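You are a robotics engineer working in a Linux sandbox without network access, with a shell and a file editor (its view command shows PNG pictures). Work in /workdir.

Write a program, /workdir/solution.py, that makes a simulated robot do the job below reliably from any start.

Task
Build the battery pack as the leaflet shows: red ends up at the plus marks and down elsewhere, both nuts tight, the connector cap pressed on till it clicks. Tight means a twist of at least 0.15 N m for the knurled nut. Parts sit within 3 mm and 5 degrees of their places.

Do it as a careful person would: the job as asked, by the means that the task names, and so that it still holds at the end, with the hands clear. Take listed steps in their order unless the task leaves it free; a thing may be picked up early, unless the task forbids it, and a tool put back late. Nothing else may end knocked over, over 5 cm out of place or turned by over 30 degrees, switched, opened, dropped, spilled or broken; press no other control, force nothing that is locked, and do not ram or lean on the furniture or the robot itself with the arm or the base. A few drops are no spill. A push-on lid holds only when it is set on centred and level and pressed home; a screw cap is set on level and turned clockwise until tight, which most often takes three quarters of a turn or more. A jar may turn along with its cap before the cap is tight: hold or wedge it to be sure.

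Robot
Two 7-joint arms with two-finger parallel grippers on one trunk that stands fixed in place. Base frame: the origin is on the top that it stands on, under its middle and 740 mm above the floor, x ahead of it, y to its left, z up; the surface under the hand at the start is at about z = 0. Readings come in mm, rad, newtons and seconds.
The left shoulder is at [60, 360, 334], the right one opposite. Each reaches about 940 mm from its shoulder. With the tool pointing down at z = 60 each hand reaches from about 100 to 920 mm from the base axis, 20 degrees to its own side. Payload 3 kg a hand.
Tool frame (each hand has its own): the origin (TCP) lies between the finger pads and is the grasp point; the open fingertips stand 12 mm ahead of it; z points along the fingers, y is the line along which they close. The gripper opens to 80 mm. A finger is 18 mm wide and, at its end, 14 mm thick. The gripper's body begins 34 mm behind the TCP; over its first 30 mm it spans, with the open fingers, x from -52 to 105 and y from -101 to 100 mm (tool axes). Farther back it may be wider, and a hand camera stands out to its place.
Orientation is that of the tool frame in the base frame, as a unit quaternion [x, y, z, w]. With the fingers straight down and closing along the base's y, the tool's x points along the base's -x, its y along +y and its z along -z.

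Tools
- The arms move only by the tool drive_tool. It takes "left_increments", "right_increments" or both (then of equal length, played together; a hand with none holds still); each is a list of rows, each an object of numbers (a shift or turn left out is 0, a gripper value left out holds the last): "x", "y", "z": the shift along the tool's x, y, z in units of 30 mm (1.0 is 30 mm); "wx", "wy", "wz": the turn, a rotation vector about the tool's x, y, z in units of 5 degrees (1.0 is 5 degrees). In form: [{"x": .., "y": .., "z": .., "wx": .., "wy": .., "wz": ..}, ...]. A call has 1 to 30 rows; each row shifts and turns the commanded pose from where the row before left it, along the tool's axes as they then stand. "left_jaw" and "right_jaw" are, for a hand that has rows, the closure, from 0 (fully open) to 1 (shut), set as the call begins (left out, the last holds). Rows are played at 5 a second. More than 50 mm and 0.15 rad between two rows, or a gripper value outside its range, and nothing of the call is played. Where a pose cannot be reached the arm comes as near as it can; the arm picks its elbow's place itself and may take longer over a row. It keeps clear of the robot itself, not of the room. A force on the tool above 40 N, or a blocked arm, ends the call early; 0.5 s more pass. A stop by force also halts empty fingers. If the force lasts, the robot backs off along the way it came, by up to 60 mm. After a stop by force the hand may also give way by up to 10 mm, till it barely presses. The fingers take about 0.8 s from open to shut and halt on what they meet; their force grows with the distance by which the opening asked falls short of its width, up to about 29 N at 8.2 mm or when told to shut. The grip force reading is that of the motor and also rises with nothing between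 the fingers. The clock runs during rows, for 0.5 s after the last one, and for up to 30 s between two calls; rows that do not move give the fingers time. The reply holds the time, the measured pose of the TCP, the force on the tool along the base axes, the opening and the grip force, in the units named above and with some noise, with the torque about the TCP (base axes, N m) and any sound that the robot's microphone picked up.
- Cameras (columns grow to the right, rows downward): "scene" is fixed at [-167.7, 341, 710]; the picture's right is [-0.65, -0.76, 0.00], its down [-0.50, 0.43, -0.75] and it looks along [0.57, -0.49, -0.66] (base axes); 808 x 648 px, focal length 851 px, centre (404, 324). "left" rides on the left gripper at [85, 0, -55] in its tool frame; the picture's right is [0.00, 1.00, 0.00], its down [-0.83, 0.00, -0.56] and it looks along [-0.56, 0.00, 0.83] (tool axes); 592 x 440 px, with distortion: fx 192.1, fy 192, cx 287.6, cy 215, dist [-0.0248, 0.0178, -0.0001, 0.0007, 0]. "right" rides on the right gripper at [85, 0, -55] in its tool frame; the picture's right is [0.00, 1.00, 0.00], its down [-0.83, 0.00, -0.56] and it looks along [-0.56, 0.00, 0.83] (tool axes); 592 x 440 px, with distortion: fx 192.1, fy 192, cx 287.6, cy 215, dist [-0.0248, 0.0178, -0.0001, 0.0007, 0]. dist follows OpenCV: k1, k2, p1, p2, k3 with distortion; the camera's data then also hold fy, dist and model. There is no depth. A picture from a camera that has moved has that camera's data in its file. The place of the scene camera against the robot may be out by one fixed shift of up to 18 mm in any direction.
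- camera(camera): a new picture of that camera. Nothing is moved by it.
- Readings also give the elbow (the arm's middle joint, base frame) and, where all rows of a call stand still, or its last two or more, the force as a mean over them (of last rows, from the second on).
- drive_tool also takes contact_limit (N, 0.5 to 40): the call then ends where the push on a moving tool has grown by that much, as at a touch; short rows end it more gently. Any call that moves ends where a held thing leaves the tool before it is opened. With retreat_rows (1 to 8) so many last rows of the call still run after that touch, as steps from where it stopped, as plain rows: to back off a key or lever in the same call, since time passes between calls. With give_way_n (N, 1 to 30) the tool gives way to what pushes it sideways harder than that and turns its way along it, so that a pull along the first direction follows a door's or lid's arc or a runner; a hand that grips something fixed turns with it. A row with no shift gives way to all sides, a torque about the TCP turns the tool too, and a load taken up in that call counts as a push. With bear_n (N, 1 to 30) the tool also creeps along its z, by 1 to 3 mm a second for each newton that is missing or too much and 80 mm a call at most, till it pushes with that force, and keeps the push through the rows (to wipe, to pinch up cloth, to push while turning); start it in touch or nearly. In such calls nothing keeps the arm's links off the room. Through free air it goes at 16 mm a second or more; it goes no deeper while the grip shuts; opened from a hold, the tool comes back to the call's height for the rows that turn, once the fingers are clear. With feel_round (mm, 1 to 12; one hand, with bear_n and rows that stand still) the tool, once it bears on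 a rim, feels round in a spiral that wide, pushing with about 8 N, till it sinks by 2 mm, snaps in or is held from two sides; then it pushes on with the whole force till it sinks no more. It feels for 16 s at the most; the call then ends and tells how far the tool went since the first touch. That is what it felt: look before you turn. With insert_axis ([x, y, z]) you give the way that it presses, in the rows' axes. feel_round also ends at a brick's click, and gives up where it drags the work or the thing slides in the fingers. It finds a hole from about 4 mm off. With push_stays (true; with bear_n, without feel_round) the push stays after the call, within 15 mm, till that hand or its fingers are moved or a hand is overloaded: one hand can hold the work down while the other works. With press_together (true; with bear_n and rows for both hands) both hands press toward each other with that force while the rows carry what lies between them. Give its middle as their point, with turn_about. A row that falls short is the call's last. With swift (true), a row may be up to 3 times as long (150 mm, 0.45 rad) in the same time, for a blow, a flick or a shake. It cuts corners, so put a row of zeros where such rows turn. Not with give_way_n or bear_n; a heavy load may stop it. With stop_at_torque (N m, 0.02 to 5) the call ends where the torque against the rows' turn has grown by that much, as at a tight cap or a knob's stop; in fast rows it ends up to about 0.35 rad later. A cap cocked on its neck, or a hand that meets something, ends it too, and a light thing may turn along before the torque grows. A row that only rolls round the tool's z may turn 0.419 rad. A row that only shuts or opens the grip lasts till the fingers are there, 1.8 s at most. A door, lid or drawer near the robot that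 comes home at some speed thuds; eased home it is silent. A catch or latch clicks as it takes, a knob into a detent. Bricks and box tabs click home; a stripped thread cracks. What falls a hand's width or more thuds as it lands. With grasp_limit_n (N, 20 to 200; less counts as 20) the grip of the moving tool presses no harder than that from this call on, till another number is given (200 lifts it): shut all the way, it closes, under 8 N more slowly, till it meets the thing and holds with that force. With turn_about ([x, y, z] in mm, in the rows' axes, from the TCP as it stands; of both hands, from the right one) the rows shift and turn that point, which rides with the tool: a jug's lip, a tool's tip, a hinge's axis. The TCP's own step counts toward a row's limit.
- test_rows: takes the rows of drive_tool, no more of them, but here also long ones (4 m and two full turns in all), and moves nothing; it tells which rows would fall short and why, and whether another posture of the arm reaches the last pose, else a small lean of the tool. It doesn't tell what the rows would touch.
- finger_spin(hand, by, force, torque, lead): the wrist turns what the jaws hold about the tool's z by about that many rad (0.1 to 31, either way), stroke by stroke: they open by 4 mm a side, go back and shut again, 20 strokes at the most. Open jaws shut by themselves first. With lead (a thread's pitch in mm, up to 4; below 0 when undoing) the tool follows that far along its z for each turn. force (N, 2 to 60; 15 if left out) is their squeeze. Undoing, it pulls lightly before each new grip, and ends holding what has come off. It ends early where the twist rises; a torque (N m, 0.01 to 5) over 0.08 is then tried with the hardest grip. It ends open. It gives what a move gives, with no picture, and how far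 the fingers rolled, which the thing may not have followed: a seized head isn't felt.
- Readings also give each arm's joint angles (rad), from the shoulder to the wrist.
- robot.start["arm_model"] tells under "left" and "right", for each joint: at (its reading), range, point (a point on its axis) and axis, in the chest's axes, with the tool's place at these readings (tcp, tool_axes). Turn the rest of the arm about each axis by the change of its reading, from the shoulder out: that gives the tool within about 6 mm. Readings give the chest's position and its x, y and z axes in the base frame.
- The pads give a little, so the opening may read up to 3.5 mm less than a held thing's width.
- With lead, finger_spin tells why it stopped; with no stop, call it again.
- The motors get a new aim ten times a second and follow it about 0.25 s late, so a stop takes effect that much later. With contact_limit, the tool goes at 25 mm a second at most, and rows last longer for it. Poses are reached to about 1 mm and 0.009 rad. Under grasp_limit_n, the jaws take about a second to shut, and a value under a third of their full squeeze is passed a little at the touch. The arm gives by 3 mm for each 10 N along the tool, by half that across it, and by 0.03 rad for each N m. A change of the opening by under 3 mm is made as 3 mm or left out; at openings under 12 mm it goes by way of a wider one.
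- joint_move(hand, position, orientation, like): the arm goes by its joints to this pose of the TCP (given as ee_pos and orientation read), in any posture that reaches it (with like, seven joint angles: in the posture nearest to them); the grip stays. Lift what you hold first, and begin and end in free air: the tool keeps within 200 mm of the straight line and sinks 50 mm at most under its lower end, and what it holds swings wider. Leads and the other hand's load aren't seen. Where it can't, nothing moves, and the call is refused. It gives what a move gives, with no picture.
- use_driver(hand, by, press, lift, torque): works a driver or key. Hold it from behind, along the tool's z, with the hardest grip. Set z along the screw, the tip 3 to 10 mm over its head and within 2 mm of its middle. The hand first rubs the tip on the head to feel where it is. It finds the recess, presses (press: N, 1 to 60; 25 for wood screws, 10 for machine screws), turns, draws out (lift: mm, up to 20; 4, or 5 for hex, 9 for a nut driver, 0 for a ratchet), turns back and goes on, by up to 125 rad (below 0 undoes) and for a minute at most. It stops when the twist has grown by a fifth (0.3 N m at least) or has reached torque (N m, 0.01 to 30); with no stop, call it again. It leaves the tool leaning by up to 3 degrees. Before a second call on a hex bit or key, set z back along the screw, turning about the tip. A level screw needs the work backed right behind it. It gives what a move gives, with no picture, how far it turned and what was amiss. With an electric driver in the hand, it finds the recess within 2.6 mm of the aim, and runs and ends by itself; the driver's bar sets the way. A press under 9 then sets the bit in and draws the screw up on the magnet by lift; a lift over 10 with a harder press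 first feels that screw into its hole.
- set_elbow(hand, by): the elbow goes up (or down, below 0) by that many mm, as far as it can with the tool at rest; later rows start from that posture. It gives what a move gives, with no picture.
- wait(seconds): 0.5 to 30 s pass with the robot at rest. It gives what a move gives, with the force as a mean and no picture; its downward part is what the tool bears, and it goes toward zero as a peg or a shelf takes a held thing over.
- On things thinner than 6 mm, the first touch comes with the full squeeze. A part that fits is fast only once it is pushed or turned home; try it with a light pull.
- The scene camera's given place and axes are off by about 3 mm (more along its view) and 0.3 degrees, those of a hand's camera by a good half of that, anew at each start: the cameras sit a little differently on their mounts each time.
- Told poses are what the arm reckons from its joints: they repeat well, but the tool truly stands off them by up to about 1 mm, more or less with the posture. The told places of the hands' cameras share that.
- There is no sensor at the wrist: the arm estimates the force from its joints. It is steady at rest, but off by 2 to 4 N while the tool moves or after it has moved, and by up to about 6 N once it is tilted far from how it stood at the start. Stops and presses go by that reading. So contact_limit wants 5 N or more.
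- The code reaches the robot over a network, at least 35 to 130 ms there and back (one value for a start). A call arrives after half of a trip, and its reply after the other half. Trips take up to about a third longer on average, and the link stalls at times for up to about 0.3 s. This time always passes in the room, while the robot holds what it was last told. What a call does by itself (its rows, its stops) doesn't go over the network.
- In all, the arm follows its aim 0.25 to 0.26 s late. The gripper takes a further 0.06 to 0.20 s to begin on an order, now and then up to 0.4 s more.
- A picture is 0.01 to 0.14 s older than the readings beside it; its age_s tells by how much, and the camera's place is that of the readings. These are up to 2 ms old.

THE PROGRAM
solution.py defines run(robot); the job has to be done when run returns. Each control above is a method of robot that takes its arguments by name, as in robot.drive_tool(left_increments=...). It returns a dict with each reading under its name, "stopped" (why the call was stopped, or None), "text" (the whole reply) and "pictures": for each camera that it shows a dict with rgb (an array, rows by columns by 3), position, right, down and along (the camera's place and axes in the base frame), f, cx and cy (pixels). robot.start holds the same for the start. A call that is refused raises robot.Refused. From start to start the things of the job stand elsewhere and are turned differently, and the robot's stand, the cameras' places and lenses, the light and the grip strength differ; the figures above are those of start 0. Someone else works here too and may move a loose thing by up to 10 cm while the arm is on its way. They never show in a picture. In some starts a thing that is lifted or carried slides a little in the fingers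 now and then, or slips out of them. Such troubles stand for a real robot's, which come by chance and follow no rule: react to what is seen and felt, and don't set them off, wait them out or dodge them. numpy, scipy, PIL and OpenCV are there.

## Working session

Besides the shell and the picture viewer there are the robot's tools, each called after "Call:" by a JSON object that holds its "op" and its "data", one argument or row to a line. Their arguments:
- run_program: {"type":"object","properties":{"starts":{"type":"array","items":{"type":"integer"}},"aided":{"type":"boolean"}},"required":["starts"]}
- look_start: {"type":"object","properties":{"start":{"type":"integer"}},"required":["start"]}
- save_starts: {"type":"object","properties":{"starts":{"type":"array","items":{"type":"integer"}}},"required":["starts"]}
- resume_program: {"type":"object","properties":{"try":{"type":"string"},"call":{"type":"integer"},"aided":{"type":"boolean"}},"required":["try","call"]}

Start 0 reads:
time: 0.0
left_ee_pos: [512.0, 168.1, 310.1]
left_orientation: [0.0, 1.0, 0.0, 0.0]
left_ft_force: [0.0, 0.0, 0.0]
left_ft_torque: [0.0, 0.0, 0.0]
left_width: 79.9
left_grasp_force: 0.1
left_joint angles: [0.3, -0.143, 0.099, 2.295, 0.017, 0.99, 0.387]
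left_elbow: [92.0, 342.0, 659.0]
right_ee_pos: [573.3, -252.6, 292.4]
right_orientation: [0.0, 1.0, 0.0, 0.0]
right_ft_force: [0.0, 0.0, 0.0]
right_ft_torque: [0.0, 0.0, 0.0]
right_width: 79.9
right_grasp_force: 0.1
right_joint angles: [0.129, -0.024, 0.077, 2.206, 0.002, 0.96, 0.204]
right_elbow: [133.1, -344.1, 652.0]
chest position: [0.0, 0.2, 333.9]
chest axes: [[1.0, 0.0, 0.0], [0.0, 1.0, 0.0], [0.0, 0.0, 1.0]]
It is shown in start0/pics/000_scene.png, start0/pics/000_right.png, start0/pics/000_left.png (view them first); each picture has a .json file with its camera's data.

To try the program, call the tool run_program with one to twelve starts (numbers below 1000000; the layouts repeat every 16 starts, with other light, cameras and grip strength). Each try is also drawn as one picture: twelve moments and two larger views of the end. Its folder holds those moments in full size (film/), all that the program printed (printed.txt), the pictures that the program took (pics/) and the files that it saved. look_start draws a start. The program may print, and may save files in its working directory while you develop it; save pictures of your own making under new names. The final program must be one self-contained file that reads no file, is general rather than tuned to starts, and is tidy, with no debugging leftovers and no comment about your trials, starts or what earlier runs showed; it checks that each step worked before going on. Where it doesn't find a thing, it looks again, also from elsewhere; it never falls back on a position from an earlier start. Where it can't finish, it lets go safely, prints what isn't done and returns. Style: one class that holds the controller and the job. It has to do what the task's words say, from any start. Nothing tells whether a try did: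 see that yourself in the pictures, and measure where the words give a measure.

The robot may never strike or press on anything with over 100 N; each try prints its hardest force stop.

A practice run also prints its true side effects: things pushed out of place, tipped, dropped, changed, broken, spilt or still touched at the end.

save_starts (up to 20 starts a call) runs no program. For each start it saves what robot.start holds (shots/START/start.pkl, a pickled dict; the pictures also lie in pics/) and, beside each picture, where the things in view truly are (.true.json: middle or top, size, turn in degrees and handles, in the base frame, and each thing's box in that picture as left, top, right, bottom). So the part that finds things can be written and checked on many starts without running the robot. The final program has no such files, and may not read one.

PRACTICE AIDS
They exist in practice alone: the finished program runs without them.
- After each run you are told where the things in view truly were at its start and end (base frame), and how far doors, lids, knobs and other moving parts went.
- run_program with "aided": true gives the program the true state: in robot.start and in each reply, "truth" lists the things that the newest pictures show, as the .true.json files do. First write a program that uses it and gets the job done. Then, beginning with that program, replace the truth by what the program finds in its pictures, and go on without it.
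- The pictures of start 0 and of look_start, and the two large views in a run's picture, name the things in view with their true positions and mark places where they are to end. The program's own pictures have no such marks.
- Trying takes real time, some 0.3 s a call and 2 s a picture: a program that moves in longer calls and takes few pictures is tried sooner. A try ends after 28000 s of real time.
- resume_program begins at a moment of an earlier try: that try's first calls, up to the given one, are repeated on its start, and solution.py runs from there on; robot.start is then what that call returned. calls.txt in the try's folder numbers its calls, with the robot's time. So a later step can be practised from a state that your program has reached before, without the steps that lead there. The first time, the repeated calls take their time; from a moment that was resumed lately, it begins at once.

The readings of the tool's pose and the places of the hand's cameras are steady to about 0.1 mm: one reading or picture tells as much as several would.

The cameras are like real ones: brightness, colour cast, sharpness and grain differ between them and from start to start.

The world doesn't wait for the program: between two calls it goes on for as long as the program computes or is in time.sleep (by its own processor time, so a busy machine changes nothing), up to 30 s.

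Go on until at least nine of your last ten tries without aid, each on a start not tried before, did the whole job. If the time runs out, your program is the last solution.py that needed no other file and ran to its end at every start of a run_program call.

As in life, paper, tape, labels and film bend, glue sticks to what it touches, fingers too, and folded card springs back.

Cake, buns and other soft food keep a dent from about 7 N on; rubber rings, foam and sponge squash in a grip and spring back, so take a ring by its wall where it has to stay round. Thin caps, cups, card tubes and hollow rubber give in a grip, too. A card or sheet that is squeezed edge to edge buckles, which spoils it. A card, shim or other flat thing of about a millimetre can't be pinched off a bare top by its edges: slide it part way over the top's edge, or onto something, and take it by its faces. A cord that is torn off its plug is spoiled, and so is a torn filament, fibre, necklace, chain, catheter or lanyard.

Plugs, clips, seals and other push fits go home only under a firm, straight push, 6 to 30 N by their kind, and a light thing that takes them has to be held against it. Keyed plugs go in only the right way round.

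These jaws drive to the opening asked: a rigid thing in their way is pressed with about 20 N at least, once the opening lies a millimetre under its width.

```bash
cd /workdir; ls -laR . | head -50; for f in start0/pics/*.json; do echo $f; cat $f; echo; done
```

```text
.:
total 16
drwxr-xr-x  4 agent agent 4096 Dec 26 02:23 .
drwxr-xr-x 22 root  root  4096 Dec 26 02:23 ..
drwxr-xr-x  2 agent agent 4096 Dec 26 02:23 pics
drwxr-xr-x  3 agent agent 4096 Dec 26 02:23 start0

./pics:
total 8
drwxr-xr-x 2 agent agent 4096 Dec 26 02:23 .
drwxr-xr-x 4 agent agent 4096 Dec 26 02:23 ..

./start0:
total 12
drwxr-xr-x 3 agent agent 4096 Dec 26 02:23 .
drwxr-xr-x 4 agent agent 4096 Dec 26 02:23 ..
drwxr-xr-x 2 agent agent 4096 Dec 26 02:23 pics

./start0/pics:
total 1488
drwxr-xr-x 2 agent agent   4096 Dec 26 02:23 .
drwxr-xr-x 3 agent agent   4096 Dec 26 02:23 ..
-rw-r--r-- 1 agent agent    273 Jan  1  1970 000_left.json
-rw-r--r-- 1 agent agent 337357 Jan  1  1970 000_left.png
-rw-r--r-- 1 agent agent    273 Jan  1  1970 000_right.json
-rw-r--r-- 1 agent agent 394773 Jan  1  1970 000_right.png
-rw-r--r-- 1 agent agent    195 Jan  1  1970 000_scene.json
-rw-r--r-- 1 agent agent 762558 Jan  1  1970 000_scene.png
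start0/pics/000_left.json
{"position": [427.0, 168.3, 364.8], "right": [-0.0008, 1.0, -0.0014], "down": [0.8268, 0.0015, 0.5625], "along": [0.5625, -0.0007, -0.8268], "f": 192.1, "cx": 287.6, "cy": 215.0, "fy": 192.0, "dist": [-0.0248, 0.0178, -0.0001, 0.0007, 0], "model": "radial", "age_s": 0.046}
start0/pics/000_right.json
{"position": [488.8, -252.9, 346.8], "right": [-0.0014, 1.0, -0.0008], "down": [0.8267, 0.0016, 0.5626], "along": [0.5626, 0.0002, -0.8267], "f": 192.1, "cx": 287.6, "cy": 215.0, "fy": 192.0, "dist": [-0.0248, 0.0178, -0.0001, 0.0007, 0], "model": "radial", "age_s": 0.015}
start0/pics/000_scene.json
{"position": [-167.7, 341.0, 710.0], "right": [-0.6511, -0.759, 0.0], "down": [-0.4979, 0.4271, -0.7548], "along": [0.5729, -0.4915, -0.656], "f": 851.1, "cx": 404.0, "cy": 324.0, "age_s": 0.026}
```

View /workdir/start0/pics/000_scene.png

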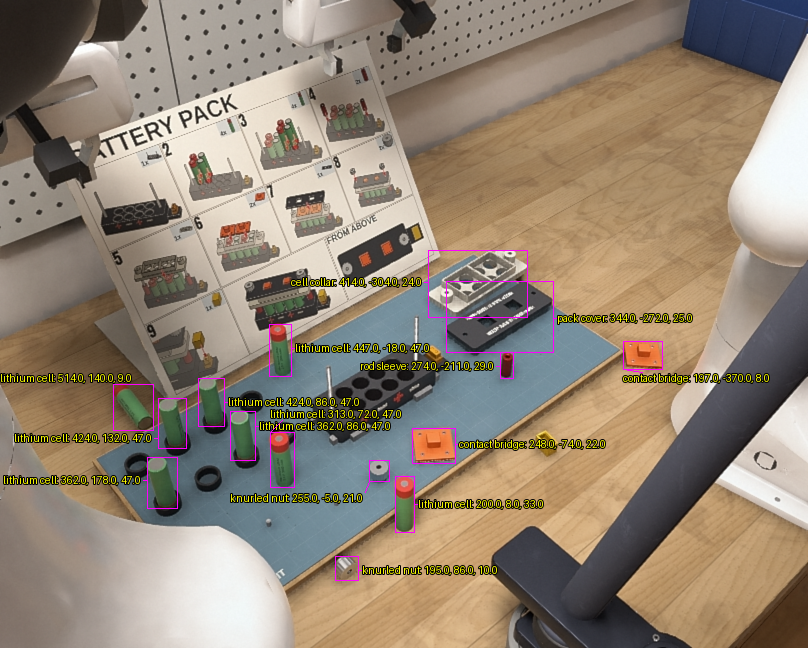

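View /workdir/start0/pics/000_left.png

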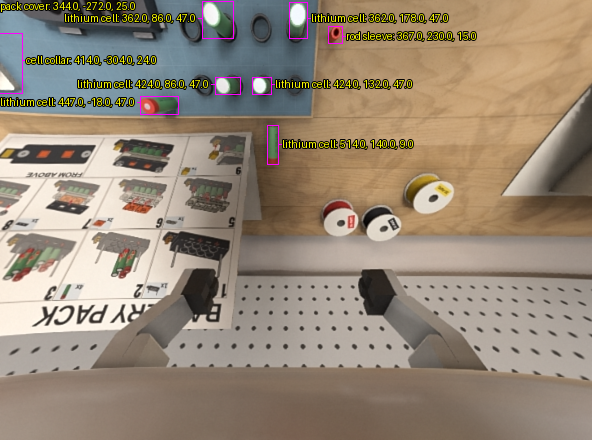

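View /workdir/start0/pics/000_right.png

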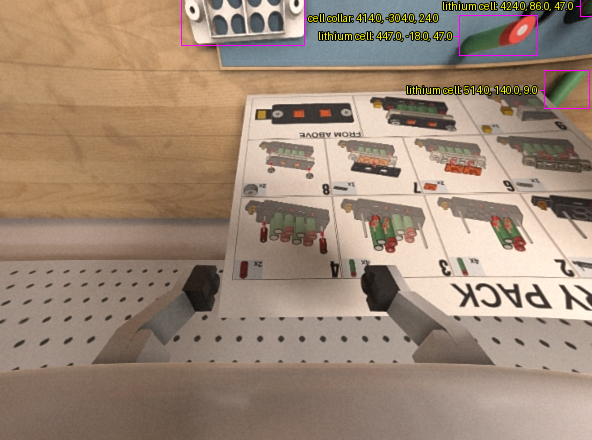

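Call:
{"op": "save_starts", "data": {
  "starts": [0,1,2,3,4,5,6,7,8,9,10,11,12,13,14,15]
}}

```text
shots/0: start.pkl, pics/000_scene.true.json, pics/000_right.true.json, pics/000_left.true.json
shots/1: start.pkl, pics/000_scene.true.json, pics/000_right.true.json, pics/000_left.true.json
shots/2: start.pkl, pics/000_scene.true.json, pics/000_right.true.json, pics/000_left.true.json
shots/3: start.pkl, pics/000_scene.true.json, pics/000_right.true.json, pics/000_left.true.json
shots/4: start.pkl, pics/000_scene.true.json, pics/000_right.true.json, pics/000_left.true.json
shots/5: start.pkl, pics/000_scene.true.json, pics/000_right.true.json, pics/000_left.true.json
shots/6: start.pkl, pics/000_scene.true.json, pics/000_right.true.json, pics/000_left.true.json
shots/7: start.pkl, pics/000_scene.true.json, pics/000_right.true.json, pics/000_left.true.json
shots/8: start.pkl, pics/000_scene.true.json, pics/000_right.true.json, pics/000_left.true.json
shots/9: start.pkl, pics/000_scene.true.json, pics/000_right.true.json, pics/000_left.true.json
shots/10: start.pkl, pics/000_scene.true.json, pics/000_right.true.json, pics/000_left.true.json
shots/11: start.pkl, pics/000_scene.true.json, pics/000_right.true.json, pics/000_left.true.json
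shots/12: start.pkl, pics/000_scene.true.json, pics/000_right.true.json, pics/000_left.true.json
shots/13: start.pkl, pics/000_scene.true.json, pics/000_right.true.json, pics/000_left.true.json
shots/14: start.pkl, pics/000_scene.true.json, pics/000_right.true.json, pics/000_left.true.json
shots/15: start.pkl, pics/000_scene.true.json, pics/000_right.true.json, pics/000_left.true.json
```

```bash
cd /workdir; nproc; free -g; python3 -c "
import sys,numpy,scipy,cv2,PIL;print(sys.version,numpy.__version__,scipy.__version__,cv2.__version__,PIL.__version__)"; pip list 2>/dev/null | head -50; which gcc g++ cc
```

```text
2
               total        used        free      shared  buff/cache   available
Mem:               3           0           3           0           0           3
Swap:              0           0           0
3.13.15 (main, Aug  5 2026, 12:25:43) [GCC 15.3.0] 2.3.5 1.16.1 4.12.0 12.3.0which: no gcc in (/usr/local/sbin:/usr/local/bin:/usr/sbin:/usr/bin:/sbin:/bin)
which: no g++ in (/usr/local/sbin:/usr/local/bin:/usr/sbin:/usr/bin:/sbin:/bin)
which: no cc in (/usr/local/sbin:/usr/local/bin:/usr/sbin:/usr/bin:/sbin:/bin)
```

```bash
cd /workdir; ls shots/0 shots/0/pics; cat shots/0/pics/000_scene.true.json; python3 -c "
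import pickle
d=pickle.load(open('shots/0/start.pkl','rb'))
for k,v in d.items():
    if k=='pictures':
        for c,p in v.items(): print(c,{a:(b.shape if a=='rgb' else b) for a,b in p.items()})
    else: print(k,repr(v))
"
```

```text
shots/0:
pics
start.pkl

shots/0/pics:
000_left.json
000_left.png
000_left.true.json
000_right.json
000_right.png
000_right.true.json
000_scene.json
000_scene.png
000_scene.true.json
{"time_s": 0.0, "things": [{"name": "lithium cell", "centre": [362.0, 178.0, 47.0], "size": [18.0, 18.0, 65.0], "yaw": -90.0, "tilt": 180, "foot_top_z": [14.0, 79.0], "box": [147, 457, 177, 508]}, {"name": "lithium cell", "centre": [200.0, 8.0, 33.0], "size": [18.0, 18.0, 65.0], "yaw": 132.0, "tilt": 0, "foot_top_z": [0.0, 65.0], "box": [395, 476, 414, 532]}, {"name": "lithium cell", "centre": [514.0, 140.0, 9.0], "size": [18.0, 18.0, 65.0], "yaw": -92.0, "tilt": 90, "foot_top_z": [-3.0, 22.0], "box": [113, 384, 153, 430]}, {"name": "lithium cell", "centre": [424.0, 132.0, 47.0], "size": [18.0, 18.0, 65.0], "yaw": 120.0, "tilt": 180, "foot_top_z": [14.0, 79.0], "box": [158, 398, 186, 448]}, {"name": "lithium cell", "centre": [362.0, 86.0, 47.0], "size": [18.0, 18.0, 65.0], "yaw": -170.0, "tilt": 180, "foot_top_z": [14.0, 79.0], "box": [230, 411, 255, 460]}, {"name": "lithium cell", "centre": [424.0, 86.0, 47.0], "size": [18.0, 18.0, 65.0], "yaw": -100.0, "tilt": 180, "foot_top_z": [14.0, 79.0], "box": [198, 378, 224, 426]}, {"name": "lithium cell", "centre": [447.0, -18.0, 47.0], "size": [18.0, 18.0, 65.0], "yaw": -131.0, "tilt": 0, "foot_top_z": [14.0, 79.0], "box": [269, 324, 291, 376]}, {"name": "lithium cell", "centre": [313.0, 72.0, 47.0], "size": [18.0, 18.0, 65.0], "yaw": -133.0, "tilt": 0, "foot_top_z": [14.0, 79.0], "box": [270, 432, 294, 487]}, {"name":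 "rod sleeve", "centre": [367.0, 230.0, 15.0], "size": [13.0, 13.0, 29.0], "yaw": 177.0, "tilt": 0, "foot_top_z": [0.0, 29.0]}, {"name": "contact bridge", "centre": [248.0, -74.0, 22.0], "size": [42.0, 42.0, 15.0], "yaw": 54.0, "tilt": 0, "foot_top_z": [14.0, 29.0], "box": [412, 428, 455, 463]}, {"name": "rod sleeve", "centre": [274.0, -211.0, 29.0], "size": [13.0, 13.0, 29.0], "yaw": 154.0, "tilt": 0, "foot_top_z": [14.0, 43.0], "box": [500, 352, 513, 378]}, {"name": "contact bridge", "centre": [197.0, -370.0, 8.0], "size": [42.0, 42.0, 15.0], "yaw": -136.0, "tilt": 0, "foot_top_z": [0.0, 15.0], "box": [623, 341, 662, 369]}, {"name": "cell collar", "centre": [414.0, -304.0, 24.0], "size": [140.0, 52.0, 20.0], "yaw": 93.0, "tilt": 0, "foot_top_z": [14.0, 34.0], "box": [428, 250, 527, 317]}, {"name": "pack cover", "centre": [344.0, -272.0, 25.0], "size": [140.0, 52.0, 6.0], "yaw": -90.0, "tilt": 0, "foot_top_z": [22.0, 28.0], "box": [446, 281, 553, 352]}, {"name": "knurled nut", "centre": [195.0, 86.0, 10.0], "size": [20.0, 20.0, 14.0], "yaw": 90.0, "tilt": 90, "foot_top_z": [-3.0, 22.0], "box": [335, 556, 358, 580]}, {"name": "knurled nut", "centre": [255.0, -5.0, 21.0], "size": [20.0, 20.0, 14.0], "yaw": -90.0, "tilt": 0, "foot_top_z": [14.0, 28.0], "box": [369, 460, 389, 481]}]}stopped None
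text 'time: 0.0\nleft_ee_pos: [512.0, 168.1, 310.1]\nleft_orientation: [0.0, 1.0, 0.0, 0.0]\nleft_ft_force: [0.0, 0.0, 0.0]\nleft_ft_torque: [0.0, 0.0, 0.0]\nleft_width: 79.9\nleft_grasp_force: 0.1\nleft_joint angles: [0.3, -0.143, 0.099, 2.295, 0.017, 0.99, 0.387]\nleft_elbow: [92.0, 342.0, 659.0]\nright_ee_pos: [573.3, -252.6, 292.4]\nright_orientation: [0.0, 1.0, 0.0, 0.0]\nright_ft_force: [0.0, 0.0, 0.0]\nright_ft_torque: [0.0, 0.0, 0.0]\nright_width: 79.9\nright_grasp_force: 0.1\nright_joint angles: [0.129, -0.024, 0.077, 2.206, 0.002, 0.96, 0.204]\nright_elbow: [133.1, -344.1, 652.0]\nchest position: [0.0, 0.2, 333.9]\nchest axes: [[1.0, 0.0, 0.0], [0.0, 1.0, 0.0], [0.0, 0.0, 1.0]]'
time 0.0
left_ee_pos [512.0, 168.1, 310.1]
left_orientation [0.0, 1.0, 0.0, 0.0]
left_ft_force [0.0, 0.0, 0.0]
left_ft_torque [0.0, 0.0, 0.0]
left_width 79.9
left_grasp_force 0.1
left_joint angles [0.3, -0.143, 0.099, 2.295, 0.017, 0.99, 0.387]
left_elbow [92.0, 342.0, 659.0]
right_ee_pos [573.3, -252.6, 292.4]
right_orientation [0.0, 1.0, 0.0, 0.0]
right_ft_force [0.0, 0.0, 0.0]
right_ft_torque [0.0, 0.0, 0.0]
right_width 79.9
right_grasp_force 0.1
right_joint angles [0.129, -0.024, 0.077, 2.206, 0.002, 0.96, 0.204]
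right_elbow [133.1, -344.1, 652.0]
chest position [0.0, 0.2, 333.9]
chest axes [[1.0, 0.0, 0.0], [0.0, 1.0, 0.0], [0.0, 0.0, 1.0]]
scene {'position': array([-167.7,  341. ,  710. ]), 'right': array([-0.6511, -0.759 ,  0.    ]), 'down': array([-0.4979,  0.4271, -0.7548]), 'along': array([ 0.5729, -0.4915, -0.656 ]), 'f': 851.1, 'cx': 404.0, 'cy': 324.0, 'age_s': 0.026, 'rgb': (648, 808, 3)}
right {'position': array([ 488.8, -252.9,  346.8]), 'right': array([-1.4e-03,  1.0e+00, -8.0e-04]), 'down': array([0.8267, 0.0016, 0.5626]), 'along': array([ 5.626e-01,  2.000e-04, -8.267e-01]), 'f': 192.1, 'cx': 287.6, 'cy': 215.0, 'fy': 192.0, 'dist': array([-0.0248,  0.0178, -0.0001,  0.0007,  0.    ]), 'model': 'radial', 'age_s': 0.015, 'rgb': (440, 592, 3)}
left {'position': array([427. , 168.3, 364.8]), 'right': array([-8.0e-04,  1.0e+00, -1.4e-03]), 'down': array([0.8268, 0.0015, 0.5625]), 'along': array([ 5.625e-01, -7.000e-04, -8.268e-01]), 'f': 192.1, 'cx': 287.6, 'cy': 215.0, 'fy': 192.0, 'dist': array([-0.0248,  0.0178, -0.0001,  0.0007,  0.    ]), 'model': 'radial', 'age_s': 0.046, 'rgb': (440, 592, 3)}
arm_model {'left': {'at': [0.2995, -0.14399, 0.09948, 2.29424, 0.0178, 0.9903, 0.38799], 'range': [[-2.86234, 2.86234], [-1.72788, 1.72788], [-2.86234, 2.86234], [0.10472, 3.03687], [-2.86234, 2.86234], [-0.57596, 3.12414], [-3.64774, 2.07694]], 'point': [[60.0, 360.0, 0.0], [60.0, 360.0, 0.0], [16.7, 373.4, 312.8], [91.9, 341.6, 324.5], [430.4, 201.5, 183.0], [430.4, 201.5, 183.0], [511.9, 168.1, 76.1]], 'axis': [[0.0, 0.0, -1.0], [0.295, 0.9555, 0.0], [0.137, -0.0423, -0.9897], [0.3874, 0.9218, 0.0142], [-0.774, 0.3168, 0.5482], [0.3784, 0.9256, -0.0007], [0.0, 0.0007, 1.0]], 'slides': [False, False, False, False, False, False, False], 'tcp': [511.9, 168.0, -23.9], 'tool_axes':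 [[-1.0, 0.0002, 0.0], [0.0002, 1.0, -0.0007], [0.0, -0.0007, -1.0]]}, 'right': {'at': [0.12881, -0.02496, 0.07732, 2.20645, 0.00175, 0.95993, 0.2049], 'range': [[-2.86234, 2.86234], [-1.72788, 1.72788], [-2.86234, 2.86234], [0.10472, 3.03687], [-2.86234, 2.86234], [-0.57596, 3.12414], [-3.64774, 2.07694]], 'point': [[60.0, -360.0, 0.0], [60.0, -360.0, 0.0], [52.2, -361.0, 315.9], [132.9, -344.1, 318.0], [487.2, -270.4, 165.4], [487.2, -270.4, 165.4], [573.4, -252.5, 58.4]], 'axis': [[0.0, 0.0, 1.0], [-0.1284, 0.9917, 0.0], [-0.0247, -0.0032, 0.9997], [-0.2046, 0.9788, -0.0019], [0.8021, 0.1666, -0.5735], [-0.2036, 0.979, -0.0005], [0.0002, -0.0005, -1.0]], 'slides': [False, False, False, False, False, False, False], 'tcp': [573.4, -252.5, -41.6], 'tool_axes': [[-1.0, -0.0001, -0.0002], [-0.0001, 1.0, -0.0005], [0.0002, -0.0005, -1.0]]}}
```

View /workdir/shots/0/pics/000_scene.png

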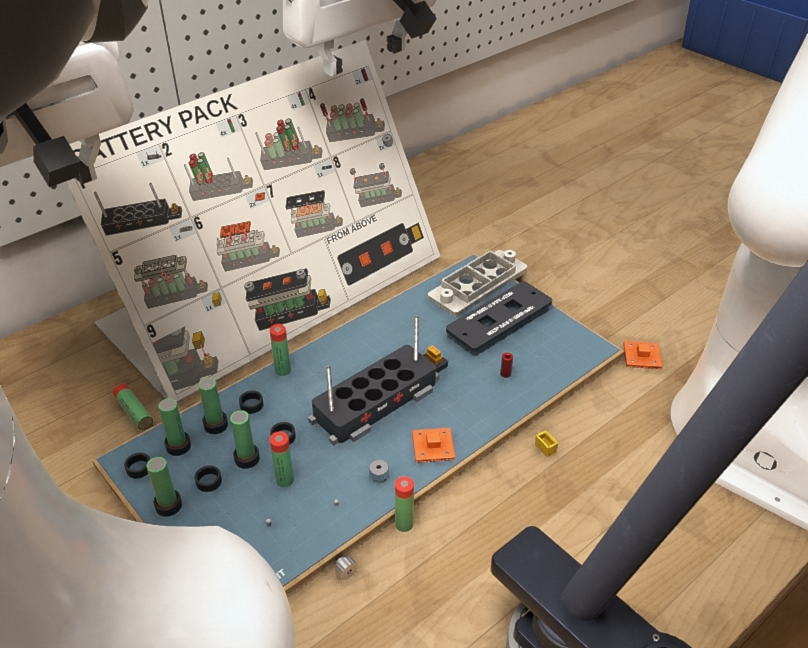

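```bash
cd /workdir; mkdir -p v; python3 -c "
import cv2,numpy as np
im=cv2.imread('shots/0/pics/000_scene.png')
cv2.imwrite('v/a.png',cv2.resize(im[40:410,60:450],None,fx=3.5,fy=3.5,interpolation=cv2.INTER_CUBIC))
cv2.imwrite('v/b.png',cv2.resize(im[230:540,280:680],None,fx=3.5,fy=3.5,interpolation=cv2.INTER_CUBIC))
for k in range(4):
    ims=[cv2.imread(f'shots/{4*k+i}/pics/000_scene.png') for i in range(4)]
    print([i.shape for i in ims])
    cv2.imwrite(f'v/m{k}.png',np.vstack([np.hstack(ims[:2]),np.hstack(ims[2:])]))
"
```

```text
[(648, 808, 3), (648, 808, 3), (648, 808, 3), (648, 808, 3)]
[(648, 808, 3), (648, 808, 3), (648, 808, 3), (648, 808, 3)]
[(648, 808, 3), (648, 808, 3), (648, 808, 3), (648, 808, 3)]
[(648, 808, 3), (648, 808, 3), (648, 808, 3), (648, 808, 3)]
```

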